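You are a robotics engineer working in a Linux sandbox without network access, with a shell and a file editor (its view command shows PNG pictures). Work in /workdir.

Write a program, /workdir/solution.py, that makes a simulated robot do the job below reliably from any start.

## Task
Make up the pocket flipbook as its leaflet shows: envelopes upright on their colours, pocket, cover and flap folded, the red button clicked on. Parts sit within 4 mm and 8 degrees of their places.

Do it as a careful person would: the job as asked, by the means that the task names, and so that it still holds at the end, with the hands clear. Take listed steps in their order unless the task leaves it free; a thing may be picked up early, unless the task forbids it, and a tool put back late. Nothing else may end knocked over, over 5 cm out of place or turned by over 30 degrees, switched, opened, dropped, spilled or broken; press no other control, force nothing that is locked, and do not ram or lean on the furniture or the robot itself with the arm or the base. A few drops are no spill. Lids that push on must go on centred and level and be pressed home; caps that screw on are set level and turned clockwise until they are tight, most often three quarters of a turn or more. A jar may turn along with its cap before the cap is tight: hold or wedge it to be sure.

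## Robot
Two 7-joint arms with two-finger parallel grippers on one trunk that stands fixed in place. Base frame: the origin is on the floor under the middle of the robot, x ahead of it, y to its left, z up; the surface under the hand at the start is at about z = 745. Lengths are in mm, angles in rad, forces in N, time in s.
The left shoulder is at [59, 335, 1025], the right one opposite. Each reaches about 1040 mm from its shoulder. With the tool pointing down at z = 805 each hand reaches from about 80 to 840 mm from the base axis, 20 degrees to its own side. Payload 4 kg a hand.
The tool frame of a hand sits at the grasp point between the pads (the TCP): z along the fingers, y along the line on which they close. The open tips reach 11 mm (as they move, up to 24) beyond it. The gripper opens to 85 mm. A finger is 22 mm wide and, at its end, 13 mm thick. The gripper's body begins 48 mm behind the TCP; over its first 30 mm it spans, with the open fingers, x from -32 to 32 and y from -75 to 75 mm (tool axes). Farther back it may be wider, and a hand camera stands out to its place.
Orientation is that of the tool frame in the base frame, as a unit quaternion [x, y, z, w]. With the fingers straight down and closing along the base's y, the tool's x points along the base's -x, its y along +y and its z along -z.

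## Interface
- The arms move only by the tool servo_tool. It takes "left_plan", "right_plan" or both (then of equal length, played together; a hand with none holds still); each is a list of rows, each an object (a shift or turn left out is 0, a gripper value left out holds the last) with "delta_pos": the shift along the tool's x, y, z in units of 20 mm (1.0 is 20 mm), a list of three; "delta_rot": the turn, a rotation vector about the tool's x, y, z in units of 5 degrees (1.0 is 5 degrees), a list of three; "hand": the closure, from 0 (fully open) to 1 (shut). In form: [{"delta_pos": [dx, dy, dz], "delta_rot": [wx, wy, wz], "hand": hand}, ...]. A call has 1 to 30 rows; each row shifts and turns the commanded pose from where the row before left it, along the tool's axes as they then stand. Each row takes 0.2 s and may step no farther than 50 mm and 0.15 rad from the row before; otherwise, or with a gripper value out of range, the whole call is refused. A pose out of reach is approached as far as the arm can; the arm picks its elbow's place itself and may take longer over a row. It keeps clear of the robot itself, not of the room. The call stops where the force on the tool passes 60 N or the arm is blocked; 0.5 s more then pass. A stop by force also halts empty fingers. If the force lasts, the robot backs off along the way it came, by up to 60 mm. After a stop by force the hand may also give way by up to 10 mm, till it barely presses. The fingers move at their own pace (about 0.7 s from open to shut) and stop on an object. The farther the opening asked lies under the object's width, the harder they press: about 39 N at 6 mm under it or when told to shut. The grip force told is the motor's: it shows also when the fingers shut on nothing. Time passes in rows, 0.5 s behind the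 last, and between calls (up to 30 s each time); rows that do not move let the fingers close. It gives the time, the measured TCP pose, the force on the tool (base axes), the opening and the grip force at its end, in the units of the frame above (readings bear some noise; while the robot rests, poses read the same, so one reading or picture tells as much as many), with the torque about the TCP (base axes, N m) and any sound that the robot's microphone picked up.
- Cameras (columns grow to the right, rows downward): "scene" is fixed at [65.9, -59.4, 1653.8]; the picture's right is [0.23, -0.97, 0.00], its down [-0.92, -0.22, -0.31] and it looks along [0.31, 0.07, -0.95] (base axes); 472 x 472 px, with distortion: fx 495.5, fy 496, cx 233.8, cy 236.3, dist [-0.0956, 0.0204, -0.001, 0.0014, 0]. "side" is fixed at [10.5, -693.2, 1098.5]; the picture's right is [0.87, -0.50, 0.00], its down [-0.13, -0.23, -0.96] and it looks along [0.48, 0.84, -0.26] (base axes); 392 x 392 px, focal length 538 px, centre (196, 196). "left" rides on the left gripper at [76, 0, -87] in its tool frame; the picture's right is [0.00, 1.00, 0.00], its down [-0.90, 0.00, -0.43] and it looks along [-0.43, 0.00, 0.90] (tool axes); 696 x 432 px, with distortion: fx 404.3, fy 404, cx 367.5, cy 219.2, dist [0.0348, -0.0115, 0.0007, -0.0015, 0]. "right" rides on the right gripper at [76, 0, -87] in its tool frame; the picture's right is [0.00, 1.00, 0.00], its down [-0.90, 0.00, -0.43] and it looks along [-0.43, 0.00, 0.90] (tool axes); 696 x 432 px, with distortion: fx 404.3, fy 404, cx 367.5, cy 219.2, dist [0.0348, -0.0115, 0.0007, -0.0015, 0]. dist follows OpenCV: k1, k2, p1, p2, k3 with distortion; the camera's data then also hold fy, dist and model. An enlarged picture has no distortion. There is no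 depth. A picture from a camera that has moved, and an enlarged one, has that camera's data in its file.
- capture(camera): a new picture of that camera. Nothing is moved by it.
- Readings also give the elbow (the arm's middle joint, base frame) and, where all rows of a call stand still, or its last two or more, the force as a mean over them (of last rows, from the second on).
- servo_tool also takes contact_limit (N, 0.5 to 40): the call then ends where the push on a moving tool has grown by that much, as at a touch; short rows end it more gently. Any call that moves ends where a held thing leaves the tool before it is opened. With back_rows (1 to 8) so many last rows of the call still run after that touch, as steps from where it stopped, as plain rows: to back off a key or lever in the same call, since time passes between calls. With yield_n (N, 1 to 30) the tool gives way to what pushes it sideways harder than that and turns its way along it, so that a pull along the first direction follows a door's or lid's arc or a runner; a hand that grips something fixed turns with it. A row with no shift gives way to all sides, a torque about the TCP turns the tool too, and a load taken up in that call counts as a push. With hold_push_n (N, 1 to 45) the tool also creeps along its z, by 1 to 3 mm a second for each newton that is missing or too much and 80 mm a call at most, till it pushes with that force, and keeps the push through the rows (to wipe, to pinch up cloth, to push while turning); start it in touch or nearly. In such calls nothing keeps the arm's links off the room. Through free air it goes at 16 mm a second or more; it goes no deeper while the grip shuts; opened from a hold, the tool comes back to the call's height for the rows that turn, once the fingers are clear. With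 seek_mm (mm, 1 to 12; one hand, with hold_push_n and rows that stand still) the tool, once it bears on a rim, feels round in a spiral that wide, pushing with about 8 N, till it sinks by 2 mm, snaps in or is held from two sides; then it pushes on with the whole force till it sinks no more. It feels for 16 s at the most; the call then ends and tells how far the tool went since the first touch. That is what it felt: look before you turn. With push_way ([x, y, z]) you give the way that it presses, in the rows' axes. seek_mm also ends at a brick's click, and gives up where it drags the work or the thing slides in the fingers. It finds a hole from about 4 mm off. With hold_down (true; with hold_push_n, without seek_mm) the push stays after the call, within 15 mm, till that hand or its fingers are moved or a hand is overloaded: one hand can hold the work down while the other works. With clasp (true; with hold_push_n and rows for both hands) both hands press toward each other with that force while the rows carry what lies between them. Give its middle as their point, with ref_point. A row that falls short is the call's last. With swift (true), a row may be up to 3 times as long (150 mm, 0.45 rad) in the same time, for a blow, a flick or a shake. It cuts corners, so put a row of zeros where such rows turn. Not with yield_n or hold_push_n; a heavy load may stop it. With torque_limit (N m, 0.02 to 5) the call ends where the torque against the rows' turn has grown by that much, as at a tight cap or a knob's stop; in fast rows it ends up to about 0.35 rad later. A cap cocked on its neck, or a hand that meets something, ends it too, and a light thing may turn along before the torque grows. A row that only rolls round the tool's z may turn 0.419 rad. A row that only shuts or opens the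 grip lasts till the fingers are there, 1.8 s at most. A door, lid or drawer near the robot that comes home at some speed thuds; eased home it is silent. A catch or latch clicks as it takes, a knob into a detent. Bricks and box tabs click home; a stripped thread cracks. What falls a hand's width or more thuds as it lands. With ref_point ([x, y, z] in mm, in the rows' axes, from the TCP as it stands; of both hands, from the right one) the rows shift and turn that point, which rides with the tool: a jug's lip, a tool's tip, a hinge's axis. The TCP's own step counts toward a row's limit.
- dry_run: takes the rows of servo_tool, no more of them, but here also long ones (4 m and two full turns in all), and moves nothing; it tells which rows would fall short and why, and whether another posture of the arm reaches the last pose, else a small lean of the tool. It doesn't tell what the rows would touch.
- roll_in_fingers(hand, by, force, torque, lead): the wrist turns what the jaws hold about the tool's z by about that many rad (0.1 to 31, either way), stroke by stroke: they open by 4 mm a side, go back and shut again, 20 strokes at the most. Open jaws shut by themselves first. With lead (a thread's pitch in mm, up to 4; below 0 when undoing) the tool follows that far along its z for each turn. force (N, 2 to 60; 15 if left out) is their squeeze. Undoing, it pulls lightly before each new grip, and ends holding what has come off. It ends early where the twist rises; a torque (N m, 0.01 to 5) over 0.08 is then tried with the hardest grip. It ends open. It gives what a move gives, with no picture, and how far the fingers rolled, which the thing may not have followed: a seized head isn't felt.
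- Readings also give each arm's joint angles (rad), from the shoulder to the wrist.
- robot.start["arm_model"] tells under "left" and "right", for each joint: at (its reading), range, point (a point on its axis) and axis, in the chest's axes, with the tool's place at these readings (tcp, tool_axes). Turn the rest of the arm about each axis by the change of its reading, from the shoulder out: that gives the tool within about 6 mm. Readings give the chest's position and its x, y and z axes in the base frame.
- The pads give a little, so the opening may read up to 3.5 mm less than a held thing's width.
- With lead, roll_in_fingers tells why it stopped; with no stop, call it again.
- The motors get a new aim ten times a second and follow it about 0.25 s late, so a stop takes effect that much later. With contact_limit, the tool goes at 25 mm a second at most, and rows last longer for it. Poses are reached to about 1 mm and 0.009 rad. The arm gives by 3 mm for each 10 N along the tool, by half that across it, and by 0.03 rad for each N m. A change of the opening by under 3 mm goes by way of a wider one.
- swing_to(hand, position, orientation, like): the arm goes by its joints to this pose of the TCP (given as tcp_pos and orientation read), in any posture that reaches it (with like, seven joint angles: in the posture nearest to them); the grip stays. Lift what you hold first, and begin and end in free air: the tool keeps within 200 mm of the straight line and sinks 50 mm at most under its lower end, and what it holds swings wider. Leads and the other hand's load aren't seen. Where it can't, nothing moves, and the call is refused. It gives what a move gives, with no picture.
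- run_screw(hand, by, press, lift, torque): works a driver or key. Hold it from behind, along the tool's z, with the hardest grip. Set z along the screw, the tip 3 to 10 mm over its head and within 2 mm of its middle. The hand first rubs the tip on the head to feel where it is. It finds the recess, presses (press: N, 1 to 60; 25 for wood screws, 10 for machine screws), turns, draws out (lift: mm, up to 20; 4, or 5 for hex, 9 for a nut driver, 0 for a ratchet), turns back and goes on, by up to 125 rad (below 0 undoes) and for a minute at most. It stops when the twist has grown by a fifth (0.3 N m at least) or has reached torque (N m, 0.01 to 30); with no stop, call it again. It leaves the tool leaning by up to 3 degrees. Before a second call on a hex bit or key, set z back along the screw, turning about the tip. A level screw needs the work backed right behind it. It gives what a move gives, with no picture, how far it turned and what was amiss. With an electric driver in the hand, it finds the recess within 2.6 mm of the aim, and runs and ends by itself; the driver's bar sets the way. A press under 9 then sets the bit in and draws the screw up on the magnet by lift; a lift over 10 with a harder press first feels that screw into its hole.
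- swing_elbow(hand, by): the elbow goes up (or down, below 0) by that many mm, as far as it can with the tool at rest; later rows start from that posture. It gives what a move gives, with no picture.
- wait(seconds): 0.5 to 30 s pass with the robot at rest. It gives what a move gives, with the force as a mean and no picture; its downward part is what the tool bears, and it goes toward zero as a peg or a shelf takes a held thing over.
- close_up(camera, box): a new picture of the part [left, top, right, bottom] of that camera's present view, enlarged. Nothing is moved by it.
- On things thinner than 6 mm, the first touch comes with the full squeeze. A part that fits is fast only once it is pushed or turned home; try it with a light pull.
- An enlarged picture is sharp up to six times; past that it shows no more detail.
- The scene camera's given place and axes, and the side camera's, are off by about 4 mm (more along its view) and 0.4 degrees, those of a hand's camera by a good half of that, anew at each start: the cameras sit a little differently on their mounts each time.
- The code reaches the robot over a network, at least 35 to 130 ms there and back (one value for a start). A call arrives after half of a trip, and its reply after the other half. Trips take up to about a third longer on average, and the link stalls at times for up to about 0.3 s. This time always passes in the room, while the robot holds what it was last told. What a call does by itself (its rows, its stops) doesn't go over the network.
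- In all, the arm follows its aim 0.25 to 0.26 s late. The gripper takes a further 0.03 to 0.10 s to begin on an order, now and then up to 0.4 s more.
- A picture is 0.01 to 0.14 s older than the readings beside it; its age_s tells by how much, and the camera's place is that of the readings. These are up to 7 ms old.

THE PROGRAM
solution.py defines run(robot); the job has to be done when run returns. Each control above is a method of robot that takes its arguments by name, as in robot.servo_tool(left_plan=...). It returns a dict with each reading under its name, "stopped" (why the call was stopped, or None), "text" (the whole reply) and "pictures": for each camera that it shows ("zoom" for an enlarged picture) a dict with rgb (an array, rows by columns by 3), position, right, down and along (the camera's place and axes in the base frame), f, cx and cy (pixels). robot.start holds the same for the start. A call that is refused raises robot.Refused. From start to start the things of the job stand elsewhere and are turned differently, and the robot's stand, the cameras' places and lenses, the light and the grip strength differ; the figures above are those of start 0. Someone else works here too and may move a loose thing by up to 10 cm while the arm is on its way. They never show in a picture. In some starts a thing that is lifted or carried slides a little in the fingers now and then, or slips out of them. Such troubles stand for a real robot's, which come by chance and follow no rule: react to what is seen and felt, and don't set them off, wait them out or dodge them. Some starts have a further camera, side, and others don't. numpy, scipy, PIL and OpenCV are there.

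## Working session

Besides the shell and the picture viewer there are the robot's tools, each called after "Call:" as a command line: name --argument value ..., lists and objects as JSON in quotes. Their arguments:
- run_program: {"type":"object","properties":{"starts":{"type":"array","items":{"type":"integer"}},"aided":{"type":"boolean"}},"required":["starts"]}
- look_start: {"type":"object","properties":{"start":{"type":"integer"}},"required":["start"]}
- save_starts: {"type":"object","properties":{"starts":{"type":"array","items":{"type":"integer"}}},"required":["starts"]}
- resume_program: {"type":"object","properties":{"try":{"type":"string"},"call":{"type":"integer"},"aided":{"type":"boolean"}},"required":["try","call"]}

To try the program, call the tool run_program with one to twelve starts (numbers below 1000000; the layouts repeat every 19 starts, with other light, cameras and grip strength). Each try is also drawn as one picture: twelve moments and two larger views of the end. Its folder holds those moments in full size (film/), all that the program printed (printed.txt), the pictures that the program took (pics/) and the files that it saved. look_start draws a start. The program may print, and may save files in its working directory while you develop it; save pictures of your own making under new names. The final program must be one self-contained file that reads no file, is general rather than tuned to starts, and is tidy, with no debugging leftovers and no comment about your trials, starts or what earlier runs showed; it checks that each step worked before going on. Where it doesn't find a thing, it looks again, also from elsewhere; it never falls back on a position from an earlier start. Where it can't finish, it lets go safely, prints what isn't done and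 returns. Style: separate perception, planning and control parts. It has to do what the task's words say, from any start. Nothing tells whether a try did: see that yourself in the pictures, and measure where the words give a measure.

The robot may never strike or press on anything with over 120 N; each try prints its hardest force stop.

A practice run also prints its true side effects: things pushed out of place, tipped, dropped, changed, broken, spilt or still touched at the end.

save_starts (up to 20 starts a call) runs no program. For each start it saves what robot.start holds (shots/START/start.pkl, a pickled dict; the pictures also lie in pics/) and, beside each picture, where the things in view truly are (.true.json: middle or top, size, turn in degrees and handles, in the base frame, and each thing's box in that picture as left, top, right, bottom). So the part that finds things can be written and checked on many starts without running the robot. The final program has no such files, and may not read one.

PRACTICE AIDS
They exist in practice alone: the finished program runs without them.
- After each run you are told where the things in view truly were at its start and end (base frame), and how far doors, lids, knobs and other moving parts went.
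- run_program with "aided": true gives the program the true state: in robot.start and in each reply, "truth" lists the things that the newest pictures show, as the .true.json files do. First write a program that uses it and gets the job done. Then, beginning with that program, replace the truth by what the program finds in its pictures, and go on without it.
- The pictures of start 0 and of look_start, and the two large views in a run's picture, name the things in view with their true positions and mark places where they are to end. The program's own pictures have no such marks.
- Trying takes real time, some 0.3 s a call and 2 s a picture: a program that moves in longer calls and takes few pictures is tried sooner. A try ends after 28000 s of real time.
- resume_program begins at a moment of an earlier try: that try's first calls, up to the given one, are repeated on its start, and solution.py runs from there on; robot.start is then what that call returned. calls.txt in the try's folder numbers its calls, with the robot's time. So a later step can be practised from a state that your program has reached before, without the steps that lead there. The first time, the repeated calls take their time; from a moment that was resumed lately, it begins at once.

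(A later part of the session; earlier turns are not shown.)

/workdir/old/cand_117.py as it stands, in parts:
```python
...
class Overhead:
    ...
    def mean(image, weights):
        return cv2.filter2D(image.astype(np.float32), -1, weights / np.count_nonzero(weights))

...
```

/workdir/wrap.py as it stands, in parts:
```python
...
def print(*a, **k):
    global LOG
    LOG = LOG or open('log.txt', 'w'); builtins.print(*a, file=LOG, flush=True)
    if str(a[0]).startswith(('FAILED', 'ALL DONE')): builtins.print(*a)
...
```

Call:
run_program --starts '[248,249,250,251,252,253,254,255,256,257,258,259]'

```text
start 248: the program ran to its end; ended at 600 s after 287 calls; force stops 0; side effects: none; picture: runs/117_start248/film.png
truly, at the start (base frame, mm): scored flipbook middle [380.0, -39.0, 755.0], turned -78.0 degrees; hook-backed envelope middle [354.0, 173.0, 759.0], turned -82.0 degrees; hook-backed envelope middle [367.0, -174.0, 759.0], turned -81.0 degrees; hook-backed envelope middle [452.0, -160.0, 759.0], turned -81.0 degrees; hook-backed envelope middle [269.0, 162.0, 759.0], turned -82.0 degrees; closure button middle [488.0, -29.0, 751.0], turned -103.0 degrees; pocket flipbook leaflet middle [643.0, 15.0, 878.0], turned -89.0 degrees; tall fir half middle [531.0, 310.0, 797.0], turned -90.0 degrees; window wall middle [469.0, 330.0, 780.0], turned -90.0 degrees; envelope rest middle [409.0, -167.0, 751.0], turned 9.0 degrees; scored flipbook cover middle [362.0, 52.0, 751.0], turned to 6.9 degrees (shut 90.0, open 0.0); scored flipbook spine middle [371.0, 8.0, 746.0], turned to -0.0 degrees (shut 90.0, open 0.0); snowy roof middle [372.0, 298.0, 775.0], turned -90.0 degrees; scored flipbook closure flap middle [395.0,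 -108.0, 752.0], turned to 22.0 degrees (shut 90.0, open 0.0); gable wall middle [531.0, 394.0, 806.0], turned -90.0 degrees; envelope rest middle [312.0, 168.0, 751.0], turned 8.0 degrees
truly, at the end (base frame, mm): scored flipbook middle [381.0, -26.0, 755.0], turned -86.0 degrees; hook-backed envelope middle [412.0, -23.0, 753.0], turned 94.0 degrees; hook-backed envelope middle [351.0, -27.0, 753.0], turned 93.0 degrees; hook-backed envelope middle [413.0, -23.0, 748.0], turned -86.0 degrees; hook-backed envelope middle [351.0, -28.0, 748.0], turned -86.0 degrees; closure button middle [382.0, -45.0, 764.0], turned -54.0 degrees; door wall middle [469.0, 498.0, 796.0], turned -90.0 degrees; short fir half middle [469.0, 414.0, 785.0], turned -90.0 degrees; snowy roof middle [372.0, 298.0, 775.0], turned -90.0 degrees; village base middle [300.0, 530.0, 754.0], turned -90.0 degrees; window wall middle [469.0, 330.0, 780.0], turned -90.0 degrees; battery tea light middle [270.0, 305.0, 763.0], turned -90.0 degrees; gable wall middle [531.0, 394.0, 806.0], turned -90.0 degrees; window wall middle [469.0, 582.0, 790.0], turned -90.0 degrees; window wall middle [531.0, 478.0, 790.0], turned -90.0 degrees; tall fir half middle [531.0, 310.0, 797.0], turned -90.0 degrees
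truly, parts that move: scored flipbook cover turns from 90 (shut) to 0 (open) degrees: 6.9 at the start, 2.9 to 90.7 on the way, 86.3 at the end; scored flipbook spine turns from 90 (shut) to 0 (open) degrees: -0 at the start, -3.2 to 99.9 on the way, 93.4 at the end; scored flipbook closure flap turns from 90 (shut) to 0 (open) degrees: 22 at the start, -0.2 to 94.3 on the way, 91.4 at the end; scored flipbook gusset turns from 90 (shut) to 0 (open) degrees: -0 at the start, -0 to 93.8 on the way, 87.1 at the end; scored flipbook pocket turns from 90 (shut) to 0 (open) degrees: 20 at the start, 9.7 to 97.6 on the way, 91.7 at the end; scored flipbook wing turns from 90 (shut) to 0 (open) degrees: -0 at the start, -1.7 to 102.9 on the way, 87.7 at the end
The flipbook is made up.

start 249: the program ran to its end; ended at 645 s after 315 calls; force stops 0; side effects: none; picture: runs/117_start249/film.png
truly, at the start (base frame, mm): scored flipbook middle [360.0, -34.0, 755.0], turned -102.0 degrees; hook-backed envelope middle [371.0, 179.0, 759.0], turned -90.0 degrees; hook-backed envelope middle [322.0, -186.0, 759.0], turned -90.0 degrees; hook-backed envelope middle [408.0, -186.0, 759.0], turned -90.0 degrees; hook-backed envelope middle [285.0, 180.0, 759.0], turned -90.0 degrees; closure button middle [268.0, -116.0, 751.0], turned 43.0 degrees; pocket flipbook leaflet middle [570.0, -16.0, 878.0], turned -95.0 degrees; scored flipbook cover middle [379.0, 58.0, 751.0], turned to 6.9 degrees (shut 90.0, open 0.0); envelope rest middle [365.0, -186.0, 751.0], turned 0.0 degrees; envelope rest middle [328.0, 179.0, 751.0], turned 0.0 degrees; scored flipbook spine middle [370.0, 13.0, 746.0], turned to -0.0 degrees (shut 90.0, open 0.0);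 tall fir half middle [531.0, 310.0, 797.0], turned -90.0 degrees; snowy roof middle [372.0, 298.0, 775.0], turned -90.0 degrees; window wall middle [469.0, 330.0, 780.0], turned -90.0 degrees; scored flipbook closure flap middle [345.0, -102.0, 752.0], turned to 22.0 degrees (shut 90.0, open 0.0); scored flipbook wing middle [350.0, -81.0, 746.0], turned to -0.0 degrees (shut 90.0, open 0.0)
truly, at the end (base frame, mm): scored flipbook middle [362.0, -39.0, 755.0], turned -98.0 degrees; hook-backed envelope middle [393.0, -42.0, 753.0], turned 81.0 degrees; hook-backed envelope middle [332.0, -33.0, 753.0], turned 81.0 degrees; hook-backed envelope middle [393.0, -42.0, 748.0], turned -98.0 degrees; hook-backed envelope middle [331.0, -35.0, 748.0], turned -99.0 degrees; closure button middle [359.0, -58.0, 764.0], turned 170.0 degrees; short fir half middle [469.0, 414.0, 785.0], turned -90.0 degrees; door wall middle [469.0, 498.0, 796.0], turned -90.0 degrees; snowy roof middle [372.0, 298.0, 775.0], turned -90.0 degrees; village base middle [300.0, 530.0, 754.0], turned -90.0 degrees; window wall middle [469.0, 330.0, 780.0], turned -90.0 degrees; gable wall middle [531.0, 394.0, 806.0], turned -90.0 degrees; battery tea light middle [270.0, 305.0, 763.0], turned -90.0 degrees; window wall middle [531.0, 478.0, 790.0], turned -90.0 degrees; tall fir half middle [531.0, 310.0, 797.0], turned -90.0 degrees; card holder middle [500.0, 530.0, 752.0], turned -90.0 degrees
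truly, parts that move: scored flipbook cover turns from 90 (shut) to 0 (open) degrees: 6.9 at the start, 2.8 to 94.8 on the way, 89.7 at the end; scored flipbook spine turns from 90 (shut) to 0 (open) degrees: -0 at the start, -3.2 to 99.9 on the way, 90 at the end; scored flipbook closure flap turns from 90 (shut) to 0 (open) degrees: 22 at the start, -0.2 to 92 on the way, 89.7 at the end; scored flipbook wing turns from 90 (shut) to 0 (open) degrees: -0 at the start, -1.9 to 105.2 on the way, 89.4 at the end; scored flipbook gusset turns from 90 (shut) to 0 (open) degrees: -0 at the start, -0 to 97.2 on the way, 89.7 at the end; scored flipbook pocket turns from 90 (shut) to 0 (open) degrees: 20 at the start, 4.6 to 99 on the way, 89.1 at the end
The flipbook is made up.

start 250: the program ran to its end; ended at 632 s after 305 calls; force stops 0; side effects: none; picture: runs/117_start250/film.png
truly, at the start (base frame, mm): scored flipbook middle [452.0, -33.0, 755.0], turned -86.0 degrees; hook-backed envelope middle [480.0, 137.0, 759.0], turned -80.0 degrees; hook-backed envelope middle [407.0, -232.0, 759.0], turned -90.0 degrees; hook-backed envelope middle [493.0, -233.0, 759.0], turned -90.0 degrees; hook-backed envelope middle [395.0, 122.0, 759.0], turned -80.0 degrees; closure button middle [461.0, -135.0, 751.0], turned -157.0 degrees; envelope rest middle [450.0, -233.0, 751.0], turned 0.0 degrees; snowy roof middle [472.0, 248.0, 775.0], turned -90.0 degrees; window wall middle [569.0, 280.0, 780.0], turned -90.0 degrees; tall fir half middle [631.0, 260.0, 797.0], turned -90.0 degrees; envelope rest middle [438.0, 130.0, 751.0], turned 10.0 degrees; scored flipbook closure flap middle [458.0, -103.0, 752.0], turned to 22.0 degrees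 (shut 90.0, open 0.0); pocket flipbook leaflet middle [668.0, -84.0, 878.0], turned -90.0 degrees; gable wall middle [631.0, 344.0, 806.0], turned -90.0 degrees; scored flipbook cover middle [446.0, 60.0, 751.0], turned to 6.9 degrees (shut 90.0, open 0.0); short fir half middle [569.0, 364.0, 785.0], turned -90.0 degrees
truly, at the end (base frame, mm): scored flipbook middle [464.0, -69.0, 755.0], turned -86.0 degrees; hook-backed envelope middle [494.0, -66.0, 753.0], turned 94.0 degrees; hook-backed envelope middle [434.0, -71.0, 753.0], turned 95.0 degrees; hook-backed envelope middle [495.0, -68.0, 748.0], turned -86.0 degrees; hook-backed envelope middle [434.0, -70.0, 748.0], turned -85.0 degrees; closure button middle [465.0, -88.0, 764.0], turned 93.0 degrees; village base middle [400.0, 480.0, 754.0], turned -90.0 degrees; battery tea light middle [370.0, 255.0, 763.0], turned -90.0 degrees; snowy roof middle [472.0, 248.0, 775.0], turned -90.0 degrees; short fir half middle [569.0, 364.0, 785.0], turned -90.0 degrees; envelope rest middle [450.0, -233.0, 751.0], turned 0.0 degrees; window wall middle [569.0, 280.0, 780.0], turned -90.0 degrees; gable wall middle [631.0, 344.0, 806.0], turned -90.0 degrees; card holder middle [600.0, 480.0, 752.0], turned -90.0 degrees; tall fir half middle [631.0, 260.0, 797.0], turned -90.0 degrees; envelope rest middle [438.0, 130.0, 751.0], turned 9.0 degrees
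truly, parts that move: scored flipbook closure flap turns from 90 (shut) to 0 (open) degrees: 22 at the start, -0.2 to 95.9 on the way, 94 at the end; scored flipbook cover turns from 90 (shut) to 0 (open) degrees: 6.9 at the start, 3.8 to 95.2 on the way, 88.7 at the end; scored flipbook wing turns from 90 (shut) to 0 (open) degrees: -0 at the start, -4.9 to 104.7 on the way, 85.1 at the end; scored flipbook pocket turns from 90 (shut) to 0 (open) degrees: 20 at the start, 6.2 to 97.4 on the way, 85.6 at the end; scored flipbook gusset turns from 90 (shut) to 0 (open) degrees: -0 at the start, -0 to 98.8 on the way, 93.1 at the end; scored flipbook spine turns from 90 (shut) to 0 (open) degrees: -0 at the start, -2.4 to 99.9 on the way, 91 at the end
The flipbook is made up.

start 251: the program ran to its end; ended at 600 s after 292 calls; force stops 0; side effects: none; picture: runs/117_start251/film.png
truly, at the start (base frame, mm): scored flipbook middle [521.0, -45.0, 755.0], turned -111.0 degrees; hook-backed envelope middle [748.0, 43.0, 759.0], turned -132.0 degrees; hook-backed envelope middle [397.0, -134.0, 759.0], turned -134.0 degrees; hook-backed envelope middle [459.0, -194.0, 759.0], turned -134.0 degrees; hook-backed envelope middle [684.0, 101.0, 759.0], turned -132.0 degrees; closure button middle [407.0, -9.0, 751.0], turned 132.0 degrees; envelope rest middle [428.0, -164.0, 751.0], turned -44.0 degrees; scored flipbook closure flap middle [496.0, -111.0, 752.0], turned to 22.0 degrees (shut 90.0, open 0.0); scored flipbook wing middle [504.0, -91.0, 746.0], turned to -0.0 degrees (shut 90.0, open 0.0); pocket flipbook leaflet middle [744.0, -286.0, 878.0], turned -134.0 degrees; scored flipbook cover middle [554.0, 42.0, 751.0], turned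 to 6.9 degrees (shut 90.0, open 0.0); battery tea light middle [689.0, 237.0, 763.0], turned -135.0 degrees; scored flipbook pocket middle [443.0, -28.0, 751.0], turned to 20.0 degrees (shut 90.0, open 0.0); scored flipbook gusset middle [462.0, -23.0, 746.0], turned to -0.0 degrees (shut 90.0, open 0.0); scored flipbook spine middle [538.0, -1.0, 746.0], turned to -0.0 degrees (shut 90.0, open 0.0); snowy roof middle [757.0, 160.0, 775.0], turned -135.0 degrees
truly, at the end (base frame, mm): scored flipbook middle [517.0, -51.0, 755.0], turned -111.0 degrees; hook-backed envelope middle [547.0, -59.0, 753.0], turned 69.0 degrees; hook-backed envelope middle [489.0, -37.0, 753.0], turned 69.0 degrees; hook-backed envelope middle [548.0, -63.0, 748.0], turned -111.0 degrees; hook-backed envelope middle [486.0, -39.0, 748.0], turned -113.0 degrees; closure button middle [510.0, -69.0, 764.0], turned 96.0 degrees; envelope rest middle [428.0, -164.0, 751.0], turned -44.0 degrees
truly, parts that move: scored flipbook closure flap turns from 90 (shut) to 0 (open) degrees: 22 at the start, -0.1 to 89.5 on the way, 87.5 at the end; scored flipbook wing turns from 90 (shut) to 0 (open) degrees: -0 at the start, -2.1 to 104.8 on the way, 91.5 at the end; scored flipbook cover turns from 90 (shut) to 0 (open) degrees: 6.9 at the start, 2.8 to 99 on the way, 96.9 at the end; scored flipbook pocket turns from 90 (shut) to 0 (open) degrees: 20 at the start, 7.8 to 99.8 on the way, 92.4 at the end; scored flipbook gusset turns from 90 (shut) to 0 (open) degrees: -0 at the start, -0 to 96.1 on the way, 86.4 at the end; scored flipbook spine turns from 90 (shut) to 0 (open) degrees: -0 at the start, -3.2 to 99.9 on the way, 82.8 at the end
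The flipbook is made up.

start 252: the program ran to its end; ended at 544 s after 282 calls; force stops 0; side effects: none; picture: runs/117_start252/film.png
truly, at the start (base frame, mm): scored flipbook middle [381.0, -38.0, 755.0], turned -96.0 degrees; hook-backed envelope middle [412.0, 212.0, 759.0], turned -87.0 degrees; hook-backed envelope middle [297.0, -158.0, 759.0], turned -106.0 degrees; hook-backed envelope middle [379.0, -182.0, 759.0], turned -106.0 degrees; hook-backed envelope middle [326.0, 207.0, 759.0], turned -87.0 degrees; closure button middle [276.0, 118.0, 751.0], turned 149.0 degrees; tall fir half middle [531.0, 310.0, 797.0], turned -90.0 degrees; pocket flipbook leaflet middle [608.0, 22.0, 878.0], turned -77.0 degrees; window wall middle [469.0, 330.0, 780.0], turned -90.0 degrees; scored flipbook closure flap middle [374.0, -108.0, 752.0], turned to 22.0 degrees (shut 90.0, open 0.0); scored flipbook wing middle [376.0, -86.0, 746.0], turned to -0.0 degrees (shut 90.0, open 0.0); envelope rest middle [338.0, -170.0, 751.0], turned -16.0 degrees; gable wall middle [531.0, 394.0, 806.0], turned -90.0 degrees; snowy roof middle [372.0, 298.0, 775.0], turned -90.0 degrees; envelope rest middle [369.0, 210.0, 751.0], turned 3.0 degrees; scored flipbook cover middle [391.0, 55.0, 751.0], turned to 6.9 degrees (shut 90.0, open 0.0)
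truly, at the end (base frame, mm): scored flipbook middle [383.0, -29.0, 755.0], turned -97.0 degrees; hook-backed envelope middle [415.0, -30.0, 753.0], turned 84.0 degrees; hook-backed envelope middle [352.0, -24.0, 753.0], turned 83.0 degrees; hook-backed envelope middle [413.0, -33.0, 748.0], turned -96.0 degrees; hook-backed envelope middle [352.0, -27.0, 748.0], turned -97.0 degrees; closure button middle [380.0, -48.0, 764.0], turned 113.0 degrees; door wall middle [469.0, 498.0, 796.0], turned -90.0 degrees; short fir half middle [469.0, 414.0, 785.0], turned -90.0 degrees; snowy roof middle [372.0, 298.0, 775.0], turned -90.0 degrees; village base middle [300.0, 530.0, 754.0], turned -90.0 degrees; window wall middle [469.0, 330.0, 780.0], turned -90.0 degrees; gable wall middle [531.0, 394.0, 806.0], turned -90.0 degrees; battery tea light middle [270.0, 305.0, 763.0], turned -90.0 degrees; window wall middle [469.0, 582.0, 790.0], turned -90.0 degrees; window wall middle [531.0, 478.0, 790.0], turned -90.0 degrees; tall fir half middle [531.0, 310.0, 797.0], turned -90.0 degrees
truly, parts that move: scored flipbook closure flap turns from 90 (shut) to 0 (open) degrees: 22 at the start, -0.2 to 90.8 on the way, 88.2 at the end; scored flipbook wing turns from 90 (shut) to 0 (open) degrees: -0 at the start, -1.7 to 108.9 on the way, 90.8 at the end; scored flipbook cover turns from 90 (shut) to 0 (open) degrees: 6.9 at the start, 2.8 to 96.3 on the way, 94.5 at the end; scored flipbook spine turns from 90 (shut) to 0 (open) degrees: -0 at the start, -3.2 to 99.9 on the way, 85.1 at the end; scored flipbook gusset turns from 90 (shut) to 0 (open) degrees: -0 at the start, -0 to 93.5 on the way, 86.4 at the end; scored flipbook pocket turns from 90 (shut) to 0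 (open) degrees: 20 at the start, 5.5 to 96.3 on the way, 92.4 at the end
The flipbook is made up.

start 253: the program ran to its end; ended at 610 s after 337 calls; force stops 0; side effects: none; picture: runs/117_start253/film.png
truly, at the start (base frame, mm): scored flipbook middle [456.0, 78.0, 755.0], turned -67.0 degrees; hook-backed envelope middle [435.0, 290.0, 759.0], turned -93.0 degrees; hook-backed envelope middle [393.0, -70.0, 759.0], turned -85.0 degrees; hook-backed envelope middle [478.0, -63.0, 759.0], turned -85.0 degrees; hook-backed envelope middle [349.0, 294.0, 759.0], turned -93.0 degrees; closure button middle [369.0, -136.0, 751.0], turned 19.0 degrees; tall fir half middle [581.0, 410.0, 797.0], turned -90.0 degrees; envelope rest middle [435.0, -66.0, 751.0], turned 5.0 degrees; scored flipbook closure flap middle [483.0, 13.0, 752.0], turned to 22.0 degrees (shut 90.0, open 0.0); window wall middle [519.0, 430.0, 780.0], turned -90.0 degrees; scored flipbook wing middle [475.0, 33.0, 746.0], turned to -0.0 degrees (shut 90.0, open 0.0); scored flipbook pocket middle [388.0, 37.0, 751.0], turned to 20.0 degrees (shut 90.0, open 0.0); scored flipbook gusset middle [399.0, 54.0, 746.0], turned to -0.0 degrees (shut 90.0, open 0.0); gable wall middle [581.0, 494.0, 806.0], turned -90.0 degrees; snowy roof middle [422.0, 398.0, 775.0], turned -90.0 degrees; scored flipbook spine middle [438.0, 122.0, 746.0], turned to -0.0 degrees (shut 90.0, open 0.0)
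truly, at the end (base frame, mm): scored flipbook middle [455.0, 78.0, 755.0], turned -67.0 degrees; hook-backed envelope middle [482.0, 94.0, 753.0], turned 112.0 degrees; hook-backed envelope middle [425.0, 68.0, 753.0], turned 112.0 degrees; hook-backed envelope middle [483.0, 91.0, 748.0], turned -67.0 degrees; hook-backed envelope middle [425.0, 69.0, 748.0], turned -68.0 degrees; closure button middle [462.0, 61.0, 764.0], turned -5.0 degrees; snowy roof middle [422.0, 398.0, 775.0], turned -90.0 degrees; battery tea light middle [320.0, 405.0, 763.0], turned -90.0 degrees; window wall middle [519.0, 430.0, 780.0], turned -90.0 degrees; envelope rest middle [392.0, 292.0, 751.0], turned -3.0 degrees; short fir half middle [519.0, 514.0, 785.0], turned -90.0 degrees; village base middle [350.0, 630.0, 754.0], turned -90.0 degrees; gable wall middle [581.0, 494.0, 806.0], turned -90.0 degrees; tall fir half middle [581.0, 410.0, 797.0], turned -90.0 degrees; window wall middle [581.0, 578.0, 790.0], turned -90.0 degrees; card holder middle [550.0, 630.0, 752.0], turned -90.0 degrees
truly, parts that move: scored flipbook closure flap turns from 90 (shut) to 0 (open) degrees: 22 at the start, -0.1 to 90.6 on the way, 87.8 at the end; scored flipbook wing turns from 90 (shut) to 0 (open) degrees: -0 at the start, -2.2 to 111.5 on the way, 91.2 at the end; scored flipbook pocket turns from 90 (shut) to 0 (open) degrees: 20 at the start, 12.8 to 97.9 on the way, 86.8 at the end; scored flipbook gusset turns from 90 (shut) to 0 (open) degrees: -0 at the start, -0 to 99.9 on the way, 91.9 at the end; scored flipbook spine turns from 90 (shut) to 0 (open) degrees: -0 at the start, -3.2 to 100 on the way, 83.1 at the end; scored flipbook cover turns from 90 (shut) to 0 (open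) degrees: 6.9 at the start, 2.8 to 100 on the way, 96.5 at the end
The flipbook is made up.

start 254: the program ran to its end; ended at 528 s after 289 calls; force stops 0; side effects: none; picture: runs/117_start254/film.png
truly, at the start (base frame, mm): scored flipbook middle [372.0, 70.0, 755.0], turned -110.0 degrees; hook-backed envelope middle [348.0, 257.0, 759.0], turned -77.0 degrees; hook-backed envelope middle [298.0, -104.0, 759.0], turned -111.0 degrees; hook-backed envelope middle [378.0, -135.0, 759.0], turned -111.0 degrees; hook-backed envelope middle [265.0, 237.0, 759.0], turned -77.0 degrees; closure button middle [504.0, -164.0, 751.0], turned -15.0 degrees; pocket flipbook leaflet middle [661.0, 51.0, 878.0], turned -89.0 degrees; window wall middle [469.0, 380.0, 780.0], turned -90.0 degrees; envelope rest middle [338.0, -120.0, 751.0], turned -21.0 degrees; snowy roof middle [372.0, 348.0, 775.0], turned -90.0 degrees; gable wall middle [531.0, 444.0, 806.0], turned -90.0 degrees; tall fir half middle [531.0, 360.0, 797.0], turned -90.0 degrees; scored flipbook closure flap middle [348.0, 4.0, 752.0], turned to 22.0 degrees (shut 90.0, open 0.0); short fir half middle [469.0, 464.0, 785.0], turned -90.0 degrees; scored flipbook wing middle [355.0, 25.0, 746.0], turned to -0.0 degrees (shut 90.0, open 0.0); door wall middle [469.0, 548.0, 796.0], turned -90.0 degrees
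truly, at the end (base frame, mm): scored flipbook middle [373.0, 69.0, 755.0], turned -111.0 degrees; hook-backed envelope middle [402.0, 59.0, 753.0], turned 68.0 degrees; hook-backed envelope middle [346.0, 82.0, 753.0], turned 69.0 degrees; hook-backed envelope middle [405.0, 58.0, 748.0], turned -111.0 degrees; hook-backed envelope middle [346.0, 81.0, 748.0], turned -111.0 degrees; closure button middle [366.0, 51.0, 764.0], turned 11.0 degrees; snowy roof middle [372.0, 348.0, 775.0], turned -90.0 degrees; short fir half middle [469.0, 464.0, 785.0], turned -90.0 degrees; window wall middle [469.0, 380.0, 780.0], turned -90.0 degrees; battery tea light middle [270.0, 355.0, 763.0], turned -90.0 degrees; door wall middle [469.0, 548.0, 796.0], turned -90.0 degrees; gable wall middle [531.0, 444.0, 806.0], turned -90.0 degrees; village base middle [300.0, 580.0, 754.0], turned -90.0 degrees; tall fir half middle [531.0, 360.0, 797.0], turned -90.0 degrees; window wall middle [531.0, 528.0, 790.0], turned -90.0 degrees; envelope rest middle [307.0, 247.0, 751.0], turned 13.0 degrees
truly, parts that move: scored flipbook closure flap turns from 90 (shut) to 0 (open) degrees: 22 at the start, -0.3 to 89.2 on the way, 86.7 at the end; scored flipbook wing turns from 90 (shut) to 0 (open) degrees: -0 at the start, -3.1 to 108.2 on the way, 92.3 at the end; scored flipbook spine turns from 90 (shut) to 0 (open) degrees: -0 at the start, -3.2 to 99.9 on the way, 86.2 at the end; scored flipbook cover turns from 90 (shut) to 0 (open) degrees: 6.9 at the start, 2.8 to 95.6 on the way, 93.5 at the end; scored flipbook gusset turns from 90 (shut) to 0 (open) degrees: -0 at the start, -0 to 97 on the way, 85.5 at the end; scored flipbook pocket turns from 90 (shut) to 0 (open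) degrees: 20 at the start, 6.4 to 99 on the way, 93.3 at the end
The flipbook is made up.

start 255: the program ran to its end; ended at 667 s after 323 calls; force stops 0; side effects: none; picture: runs/117_start255/film.png
truly, at the start (base frame, mm): scored flipbook middle [342.0, -61.0, 755.0], turned -105.0 degrees; hook-backed envelope middle [364.0, 118.0, 759.0], turned -103.0 degrees; hook-backed envelope middle [304.0, -247.0, 759.0], turned -89.0 degrees; hook-backed envelope middle [390.0, -245.0, 759.0], turned -89.0 degrees; hook-backed envelope middle [280.0, 137.0, 759.0], turned -103.0 degrees; closure button middle [303.0, -178.0, 751.0], turned -86.0 degrees; pocket flipbook leaflet middle [636.0, -39.0, 878.0], turned -86.0 degrees; scored flipbook cover middle [366.0, 29.0, 751.0], turned to 6.9 degrees (shut 90.0, open 0.0); envelope rest middle [322.0, 128.0, 751.0], turned -13.0 degrees; tall fir half middle [531.0, 260.0, 797.0], turned -90.0 degrees; scored flipbook spine middle [354.0, -15.0, 746.0], turned to -0.0 degrees (shut 90.0, open 0.0); snowy roof middle [372.0, 248.0, 775.0], turned -90.0 degrees; window wall middle [469.0, 280.0, 780.0], turned -90.0 degrees; scored flipbook gusset middle [282.0, -45.0, 746.0], turned to -0.0 degrees (shut 90.0, open 0.0); gable wall middle [531.0, 344.0, 806.0], turned -90.0 degrees; envelope rest middle [347.0, -246.0, 751.0], turned 1.0 degrees
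truly, at the end (base frame, mm): scored flipbook middle [378.0, -56.0, 755.0], turned -98.0 degrees; hook-backed envelope middle [412.0, -59.0, 753.0], turned 82.0 degrees; hook-backed envelope middle [349.0, -51.0, 753.0], turned 82.0 degrees; hook-backed envelope middle [410.0, -60.0, 748.0], turned -98.0 degrees; hook-backed envelope middle [349.0, -52.0, 748.0], turned -98.0 degrees; closure button middle [376.0, -74.0, 764.0], turned -48.0 degrees; door wall middle [469.0, 448.0, 796.0], turned -90.0 degrees; village base middle [300.0, 480.0, 754.0], turned -90.0 degrees; short fir half middle [469.0, 364.0, 785.0], turned -90.0 degrees; window wall middle [469.0, 532.0, 790.0], turned -90.0 degrees; window wall middle [531.0, 428.0, 790.0], turned -90.0 degrees; gable wall middle [531.0, 344.0, 806.0], turned -90.0 degrees; snowy roof middle [372.0, 248.0, 775.0], turned -90.0 degrees; window wall middle [469.0, 280.0, 780.0], turned -90.0 degrees; gable wall middle [531.0, 512.0, 796.0], turned -90.0 degrees; card holder middle [500.0, 480.0, 752.0], turned -90.0 degrees
truly, parts that move: scored flipbook cover turns from 90 (shut) to 0 (open) degrees: 6.9 at the start, 2.9 to 100.7 on the way, 89.5 at the end; scored flipbook spine turns from 90 (shut) to 0 (open) degrees: -0 at the start, -3.2 to 99.9 on the way, 90.2 at the end; scored flipbook gusset turns from 90 (shut) to 0 (open) degrees: -0 at the start, -0 to 91.6 on the way, 82.6 at the end; scored flipbook pocket turns from 90 (shut) to 0 (open) degrees: 20 at the start, 9.6 to 97.8 on the way, 96.1 at the end; scored flipbook wing turns from 90 (shut) to 0 (open) degrees: -0 at the start, -1.9 to 104.3 on the way, 87.5 at the end; scored flipbook closure flap turns from 90 (shut) to 0 (open) degrees: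 22 at the start, -0.2 to 93.5 on the way, 91.6 at the end
The flipbook is made up.

start 256: the program ran to its end; ended at 564 s after 288 calls; force stops 0; side effects: none; picture: runs/117_start256/film.png
truly, at the start (base frame, mm): scored flipbook middle [387.0, 105.0, 755.0], turned -99.0 degrees; hook-backed envelope middle [419.0, 290.0, 759.0], turned -99.0 degrees; hook-backed envelope middle [325.0, -104.0, 759.0], turned -74.0 degrees; hook-backed envelope middle [408.0, -80.0, 759.0], turned -74.0 degrees; hook-backed envelope middle [334.0, 304.0, 759.0], turned -99.0 degrees; closure button middle [489.0, 64.0, 751.0], turned -100.0 degrees; snowy roof middle [422.0, 398.0, 775.0], turned -90.0 degrees; window wall middle [519.0, 430.0, 780.0], turned -90.0 degrees; tall fir half middle [581.0, 410.0, 797.0], turned -90.0 degrees; gable wall middle [581.0, 494.0, 806.0], turned -90.0 degrees; envelope rest middle [376.0, 297.0, 751.0], turned -9.0 degrees; short fir half middle [519.0, 514.0, 785.0], turned -90.0 degrees; envelope rest middle [366.0, -92.0, 751.0], turned 16.0 degrees; battery tea light middle [320.0, 405.0, 763.0], turned -90.0 degrees; scored flipbook cover middle [400.0, 197.0, 751.0], turned to 6.9 degrees (shut 90.0, open 0.0); scored flipbook closure flap middle [376.0, 35.0, 752.0], turned to 22.0 degrees (shut 90.0, open 0.0)
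truly, at the end (base frame, mm): scored flipbook middle [384.0, 95.0, 755.0], turned -99.0 degrees; hook-backed envelope middle [417.0, 93.0, 753.0], turned 81.0 degrees; hook-backed envelope middle [354.0, 102.0, 753.0], turned 81.0 degrees; hook-backed envelope middle [415.0, 91.0, 748.0], turned -98.0 degrees; hook-backed envelope middle [354.0, 100.0, 748.0], turned -99.0 degrees; closure button middle [381.0, 76.0, 764.0], turned -64.0 degrees; snowy roof middle [422.0, 398.0, 775.0], turned -90.0 degrees; battery tea light middle [320.0, 405.0, 763.0], turned -90.0 degrees; window wall middle [519.0, 430.0, 780.0], turned -90.0 degrees; envelope rest middle [376.0, 297.0, 751.0], turned -9.0 degrees; short fir half middle [519.0, 514.0, 785.0], turned -90.0 degrees; village base middle [350.0, 630.0, 754.0], turned -90.0 degrees; gable wall middle [581.0, 494.0, 806.0], turned -90.0 degrees; door wall middle [519.0, 598.0, 796.0], turned -90.0 degrees; tall fir half middle [581.0, 410.0, 797.0], turned -90.0 degrees; window wall middle [581.0, 578.0, 790.0], turned -90.0 degrees
truly, parts that move: scored flipbook cover turns from 90 (shut) to 0 (open) degrees: 6.9 at the start, 2.9 to 99.4 on the way, 96.5 at the end; scored flipbook closure flap turns from 90 (shut) to 0 (open) degrees: 22 at the start, -0.1 to 90.9 on the way, 89.5 at the end; scored flipbook spine turns from 90 (shut) to 0 (open) degrees: -0 at the start, -3.2 to 99.9 on the way, 83.1 at the end; scored flipbook gusset turns from 90 (shut) to 0 (open) degrees: -0 at the start, -0 to 95.7 on the way, 92.2 at the end; scored flipbook pocket turns from 90 (shut) to 0 (open) degrees: 20 at the start, 4.7 to 96.4 on the way, 86.5 at the end; scored flipbook wing turns from 90 (shut) to 0 (open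) degrees: -0 at the start, -2 to 101.6 on the way, 89.6 at the end
The flipbook is made up.

start 257: the program ran to its end; ended at 638 s after 320 calls; force stops 0; side effects: none; picture: runs/117_start257/film.png
truly, at the start (base frame, mm): scored flipbook middle [428.0, 43.0, 755.0], turned -67.0 degrees; hook-backed envelope middle [527.0, 235.0, 759.0], turned -103.0 degrees; hook-backed envelope middle [409.0, -123.0, 759.0], turned -86.0 degrees; hook-backed envelope middle [495.0, -117.0, 759.0], turned -86.0 degrees; hook-backed envelope middle [443.0, 255.0, 759.0], turned -103.0 degrees; closure button middle [338.0, -78.0, 751.0], turned -162.0 degrees; window wall middle [569.0, 380.0, 780.0], turned -90.0 degrees; snowy roof middle [472.0, 348.0, 775.0], turned -90.0 degrees; tall fir half middle [631.0, 360.0, 797.0], turned -90.0 degrees; gable wall middle [631.0, 444.0, 806.0], turned -90.0 degrees; short fir half middle [569.0, 464.0, 785.0], turned -90.0 degrees; envelope rest middle [485.0, 245.0, 751.0], turned -13.0 degrees; battery tea light middle [370.0, 355.0, 763.0], turned -90.0 degrees; envelope rest middle [452.0, -120.0, 751.0], turned 4.0 degrees; door wall middle [569.0, 548.0, 796.0], turned -90.0 degrees; window wall middle [631.0, 528.0, 790.0], turned -90.0 degrees
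truly, at the end (base frame, mm): scored flipbook middle [425.0, 33.0, 755.0], turned -67.0 degrees; hook-backed envelope middle [453.0, 47.0, 753.0], turned 113.0 degrees; hook-backed envelope middle [397.0, 23.0, 753.0], turned 113.0 degrees; hook-backed envelope middle [453.0, 45.0, 748.0], turned -67.0 degrees; hook-backed envelope middle [398.0, 22.0, 748.0], turned -67.0 degrees; closure button middle [432.0, 16.0, 764.0], turned -156.0 degrees; battery tea light middle [370.0, 355.0, 763.0], turned -90.0 degrees; snowy roof middle [472.0, 348.0, 775.0], turned -90.0 degrees; village base middle [400.0, 580.0, 754.0], turned -90.0 degrees; short fir half middle [569.0, 464.0, 785.0], turned -90.0 degrees; window wall middle [569.0, 380.0, 780.0], turned -90.0 degrees; door wall middle [569.0, 548.0, 796.0], turned -90.0 degrees; envelope rest middle [485.0, 245.0, 751.0], turned -13.0 degrees; gable wall middle [631.0, 444.0, 806.0], turned -90.0 degrees; window wall middle [569.0, 632.0, 790.0], turned -90.0 degrees; tall fir half middle [631.0, 360.0, 797.0], turned -90.0 degrees
truly, parts that move: scored flipbook closure flap turns from 90 (shut) to 0 (open) degrees: 22 at the start, -0.1 to 96.7 on the way, 94.4 at the end; scored flipbook wing turns from 90 (shut) to 0 (open) degrees: -0 at the start, -2.2 to 103 on the way, 84.6 at the end; scored flipbook pocket turns from 90 (shut) to 0 (open) degrees: 20 at the start, 10.3 to 97.6 on the way, 82.9 at the end; scored flipbook gusset turns from 90 (shut) to 0 (open) degrees: -0 at the start, -2.6 to 104.1 on the way, 95.9 at the end; scored flipbook spine turns from 90 (shut) to 0 (open) degrees: -0 at the start, -3.2 to 99.9 on the way, 94.2 at the end; scored flipbook cover turns from 90 (shut) to 0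 (open) degrees: 6.9 at the start, 2.9 to 99.3 on the way, 85.5 at the end
The flipbook is made up.

start 258: the program ran to its end; ended at 658 s after 309 calls; force stops 0; side effects: none; picture: runs/117_start258/film.png
truly, at the start (base frame, mm): scored flipbook middle [373.0, -65.0, 755.0], turned -92.0 degrees; hook-backed envelope middle [446.0, 160.0, 759.0], turned -91.0 degrees; hook-backed envelope middle [263.0, -203.0, 759.0], turned -93.0 degrees; hook-backed envelope middle [349.0, -208.0, 759.0], turned -93.0 degrees; hook-backed envelope middle [360.0, 162.0, 759.0], turned -91.0 degrees; closure button middle [480.0, 88.0, 751.0], turned -111.0 degrees; envelope rest middle [403.0, 161.0, 751.0], turned -1.0 degrees; scored flipbook closure flap middle [370.0, -135.0, 752.0], turned to 22.0 degrees (shut 90.0, open 0.0); snowy roof middle [372.0, 298.0, 775.0], turned -90.0 degrees; tall fir half middle [531.0, 310.0, 797.0], turned -90.0 degrees; window wall middle [469.0, 330.0, 780.0], turned -90.0 degrees; pocket flipbook leaflet middle [658.0, 9.0, 878.0], turned -76.0 degrees; scored flipbook wing middle [371.0, -113.0, 746.0], turned to -0.0 degrees (shut 90.0, open 0.0); scored flipbook cover middle [375.0, 29.0, 751.0], turned to 6.9 degrees (shut 90.0, open 0.0); envelope rest middle [306.0, -206.0, 751.0], turned -3.0 degrees; scored flipbook spine middle [374.0, -17.0, 746.0], turned to -0.0 degrees (shut 90.0, open 0.0)
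truly, at the end (base frame, mm): scored flipbook middle [378.0, -48.0, 755.0], turned -92.0 degrees; hook-backed envelope middle [409.0, -47.0, 753.0], turned 88.0 degrees; hook-backed envelope middle [348.0, -46.0, 753.0], turned 88.0 degrees; hook-backed envelope middle [408.0, -49.0, 748.0], turned -92.0 degrees; hook-backed envelope middle [348.0, -45.0, 748.0], turned -92.0 degrees; closure button middle [377.0, -67.0, 764.0], turned -68.0 degrees; short fir half middle [469.0, 414.0, 785.0], turned -90.0 degrees; door wall middle [469.0, 498.0, 796.0], turned -90.0 degrees; snowy roof middle [372.0, 298.0, 775.0], turned -90.0 degrees; village base middle [300.0, 530.0, 754.0], turned -90.0 degrees; window wall middle [469.0, 330.0, 780.0], turned -90.0 degrees; battery tea light middle [270.0, 305.0, 763.0], turned -90.0 degrees; gable wall middle [531.0, 394.0, 806.0], turned -90.0 degrees; window wall middle [469.0, 582.0, 790.0], turned -90.0 degrees; window wall middle [531.0, 478.0, 790.0], turned -90.0 degrees; tall fir half middle [531.0, 310.0, 797.0], turned -90.0 degrees
truly, parts that move: scored flipbook closure flap turns from 90 (shut) to 0 (open) degrees: 22 at the start, -0.2 to 94 on the way, 91.5 at the end; scored flipbook wing turns from 90 (shut) to 0 (open) degrees: -0 at the start, -1.9 to 102 on the way, 87.6 at the end; scored flipbook cover turns from 90 (shut) to 0 (open) degrees: 6.9 at the start, 2.8 to 99.6 on the way, 90 at the end; scored flipbook spine turns from 90 (shut) to 0 (open) degrees: -0 at the start, -3.2 to 99.8 on the way, 89.7 at the end; scored flipbook gusset turns from 90 (shut) to 0 (open) degrees: -0 at the start, -0 to 112.6 on the way, 106.4 at the end; scored flipbook pocket turns from 90 (shut) to 0 (open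) degrees: 20 at the start, -0.4 to 97.8 on the way, 72.1 at the end
The flipbook is made up.

start 259: the program ran to its end; ended at 536 s after 287 calls; force stops 0; side effects: none; picture: runs/117_start259/film.png
truly, at the start (base frame, mm): scored flipbook middle [481.0, -29.0, 755.0], turned -109.0 degrees; hook-backed envelope middle [483.0, 156.0, 759.0], turned -87.0 degrees; hook-backed envelope middle [430.0, -257.0, 759.0], turned -76.0 degrees; hook-backed envelope middle [514.0, -235.0, 759.0], turned -76.0 degrees; hook-backed envelope middle [397.0, 151.0, 759.0], turned -87.0 degrees; closure button middle [338.0, 53.0, 751.0], turned -123.0 degrees; envelope rest middle [472.0, -246.0, 751.0], turned 14.0 degrees; snowy roof middle [472.0, 248.0, 775.0], turned -90.0 degrees; envelope rest middle [440.0, 153.0, 751.0], turned 3.0 degrees; battery tea light middle [370.0, 255.0, 763.0], turned -90.0 degrees; scored flipbook cover middle [511.0, 59.0, 751.0], turned to 6.9 degrees (shut 90.0, open 0.0); window wall middle [569.0, 280.0, 780.0], turned -90.0 degrees; scored flipbook closure flap middle [459.0, -96.0, 752.0], turned to 22.0 degrees (shut 90.0, open 0.0); scored flipbook spine middle [497.0, 16.0, 746.0], turned to -0.0 degrees (shut 90.0, open 0.0); scored flipbook wing middle [466.0, -75.0, 746.0], turned to -0.0 degrees (shut 90.0, open 0.0); scored flipbook pocket middle [403.0, -14.0, 751.0], turned to 20.0 degrees (shut 90.0, open 0.0)
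truly, at the end (base frame, mm): scored flipbook middle [482.0, -31.0, 755.0], turned -109.0 degrees; hook-backed envelope middle [512.0, -40.0, 753.0], turned 71.0 degrees; hook-backed envelope middle [454.0, -20.0, 753.0], turned 71.0 degrees; hook-backed envelope middle [513.0, -42.0, 748.0], turned -109.0 degrees; hook-backed envelope middle [452.0, -21.0, 748.0], turned -109.0 degrees; closure button middle [475.0, -49.0, 764.0], turned 143.0 degrees; village base middle [400.0, 480.0, 754.0], turned -90.0 degrees; battery tea light middle [370.0, 255.0, 763.0], turned -90.0 degrees; snowy roof middle [472.0, 248.0, 775.0], turned -90.0 degrees; short fir half middle [569.0, 364.0, 785.0], turned -90.0 degrees; envelope rest middle [472.0, -246.0, 751.0], turned 14.0 degrees; window wall middle [569.0, 280.0, 780.0], turned -90.0 degrees; window wall middle [631.0, 428.0, 790.0], turned -90.0 degrees; gable wall middle [631.0, 344.0, 806.0], turned -90.0 degrees; card holder middle [600.0, 480.0, 752.0], turned -90.0 degrees; envelope rest middle [440.0, 153.0, 751.0], turned 3.0 degrees
truly, parts that move: scored flipbook cover turns from 90 (shut) to 0 (open) degrees: 6.9 at the start, 2.9 to 93 on the way, 86.8 at the end; scored flipbook closure flap turns from 90 (shut) to 0 (open) degrees: 22 at the start, -0.1 to 92 on the way, 89.4 at the end; scored flipbook spine turns from 90 (shut) to 0 (open) degrees: -0 at the start, -3.1 to 99.9 on the way, 92.9 at the end; scored flipbook wing turns from 90 (shut) to 0 (open) degrees: -0 at the start, -1.9 to 102.5 on the way, 89.6 at the end; scored flipbook pocket turns from 90 (shut) to 0 (open) degrees: 20 at the start, 5.3 to 95.9 on the way, 90.5 at the end; scored flipbook gusset turns from 90 (shut) to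 0 (open) degrees: -0 at the start, -0 to 95.8 on the way, 88.3 at the end
The flipbook is made up.
```

```bash
cd /workdir && cp old/cand_117.py old/final_117.py
cat > /tmp/m.py <<'E'
import numpy as np
D={248:((381,-26,-86),[(412,-23,94),(351,-27,93),(413,-23,-86),(351,-28,-86)],(382,-45),93.4),
249:((362,-39,-98),[(393,-42,81),(332,-33,81),(393,-42,-98),(331,-35,-99)],(359,-58),90),
250:((464,-69,-86),[(494,-66,94),(434,-71,95),(495,-68,-86),(434,-70,-85)],(465,-88),91),
251:((517,-51,-111),[(547,-59,69),(489,-37,69),(548,-63,-111),(486,-39,-113)],(510,-69),82.8),
252:((383,-29,-97),[(415,-30,84),(352,-24,83),(413,-33,-96),(352,-27,-97)],(380,-48),85.1),
253:((455,78,-67),[(482,94,112),(425,68,112),(483,91,-67),(425,69,-68)],(462,61),83.1),
254:((373,69,-111),[(402,59,68),(346,82,69),(405,58,-111),(346,81,-111)],(366,51),86.2),
255:((378,-56,-98),[(412,-59,82),(349,-51,82),(410,-60,-98),(349,-52,-98)],(376,-74),90.2),
256:((384,95,-99),[(417,93,81),(354,102,81),(415,91,-98),(354,100,-99)],(381,76),83.1),
257:((425,33,-67),[(453,47,113),(397,23,113),(453,45,-67),(398,22,-67)],(432,16),94.2),
258:((378,-48,-92),[(409,-47,88),(348,-46,88),(408,-49,-92),(348,-45,-92)],(377,-67),89.7),
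259:((482,-31,-109),[(512,-40,71),(454,-20,71),(513,-42,-109),(452,-21,-109)],(475,-49),92.9)}
for k,(b,E,bt,s) in D.items():
    a=np.radians(b[2]); R=np.array([[np.cos(a),np.sin(a)],[-np.sin(a),np.cos(a)]])
    L=np.array([R@(np.array(e[:2])-b[:2]) for e in E]); 
    uc=-43-8.7*np.cos(np.radians(s))+41.5
    W=np.array([[uc,31],[uc,-31],[0,31],[0,-31]])
    print(k,np.round(np.linalg.norm(L-W,axis=1),1),[int((e[2]-b[2]+90)%180-90) for e in E],np.round(R@(np.array(bt)-b[:2]),1), np.round((L-W).mean(0),1))
E
python /tmp/m.py; head -c 1500 runs/117_start258/calls.txt; wc runs/117_start258/calls.txt
```

```text
248 [0.2 1.  1.4 0.9] [0, -1, 0, 0] [19.  -0.3] [-0.2  0.8]
249 [0.2 0.5 1.3 0.4] [-1, -1, 0, -1] [19.2 -0.3] [-0.3  0.1]
250 [1.  1.6 1.2 1.5] [0, 1, 0, 1] [19.  -0.3] [0.4 0.3]
251 [0.7 0.5 2.2 2.2] [0, 0, 0, -2] [19.3 -0.1] [-0.3 -0.1]
252 [1.1 1.1 0.8 1.8] [1, 0, 1, 0] [19.2 -0.7] [ 0.6 -0.1]
253 [1.6 0.5 1.  3.4] [-1, -1, 0, -1] [18.4 -0.2] [-1.5 -0.2]
254 [1.1 1.2 3.1 2.1] [-1, 0, 0, 0] [19.3 -0.1] [-0.5  1.3]
255 [3.1 1.7 1.3 1.7] [0, 0, 0, 0] [18.1  0.5] [-0.   1.9]
256 [2.  0.4 0.9 0.6] [0, 0, 1, 0] [19.2  0. ] [-0.4  0.8]
257 [1.1 1.6 0.5 1.9] [0, 0, 0, 0] [18.4 -0.2] [-0.6  0.7]
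258 [0.5 1.1 1.  2.2] [0, 0, 0, 0] [19.  -0.3] [-0.5  0.2]
259 [0.4 1.  1.9 0.7] [0, 0, 0, 0] [19.3 -0.8] [0.  0.6]
1 4.6 s swing_to
2 7.9 s swing_to
3 7.9 s capture
4 25.5 s swing_to
5 25.6 s capture
6 30.2 s swing_to
7 30.3 s capture
8 40.0 s swing_to
9 40.0 s capture
10 47.5 s swing_to
11 62.1 s swing_to
12 62.1 s capture
13 66.2 s swing_to
14 66.3 s capture
15 75.3 s swing_to
16 75.4 s capture
17 82.2 s swing_to
18 82.2 s capture
19 89.6 s swing_to
20 89.7 s capture
21 91.3 s swing_to
22 91.4 s capture
23 95.4 s swing_to
24 98.8 s swing_to
25 98.8 s capture
26 100.9 s swing_to
27 101.0 s capture
28 104.5 s swing_to
29 109.2 s swing_to
30 109.3 s capture
31 125.8 s swing_to
32 127.1 s servo_tool
33 127.2 s capture
34 131.8 s servo_tool
35 133.3 s servo_tool
36 136.1 s servo_tool
37 137.5 s servo_tool
38 152.9 s swing_to
39 154.3 s swing_to
40 159.5 s swing_to
41 159.5 s capture
42 166.7 s swing_to
43 181.9 s swing_to
44 183.4 s swing_to
45 184.8 s servo_tool
46 184.8 s capture
47 189.4 s servo_tool
48 191.0 s servo_tool
49 192.6 s servo_tool
50 194.0 s servo_tool
51 209.4 s swing_to
52 210.8 s swing_to
53 215.9 s swing_to
54 216.0 s capture
55 223.3 s swing_to
56 224.5 s servo_tool
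57 228.5 s swing_to
58 229.9 s swing_to
59 230.0 s capture
60 231.5 s servo_tool
61 231.5 s capture
62 233.2 s servo_tool
63 234.0 s servo_tool
64 234.8 s servo_tool
65 235.6 s servo_tool
66 236.9 s servo_tool
67 238.1 s servo_tool
68 240.3 s servo_tool
69 240.4 s capture
70 242.9 s servo_tool
71 243.0 s capture
72 243.8 s servo_tool
73 244.6 s servo_tool
74 245.4 s servo_tool
75 246.2 s servo_tool
76 248.1 s 309 1236 6713 runs/117_start258/calls.txt
```

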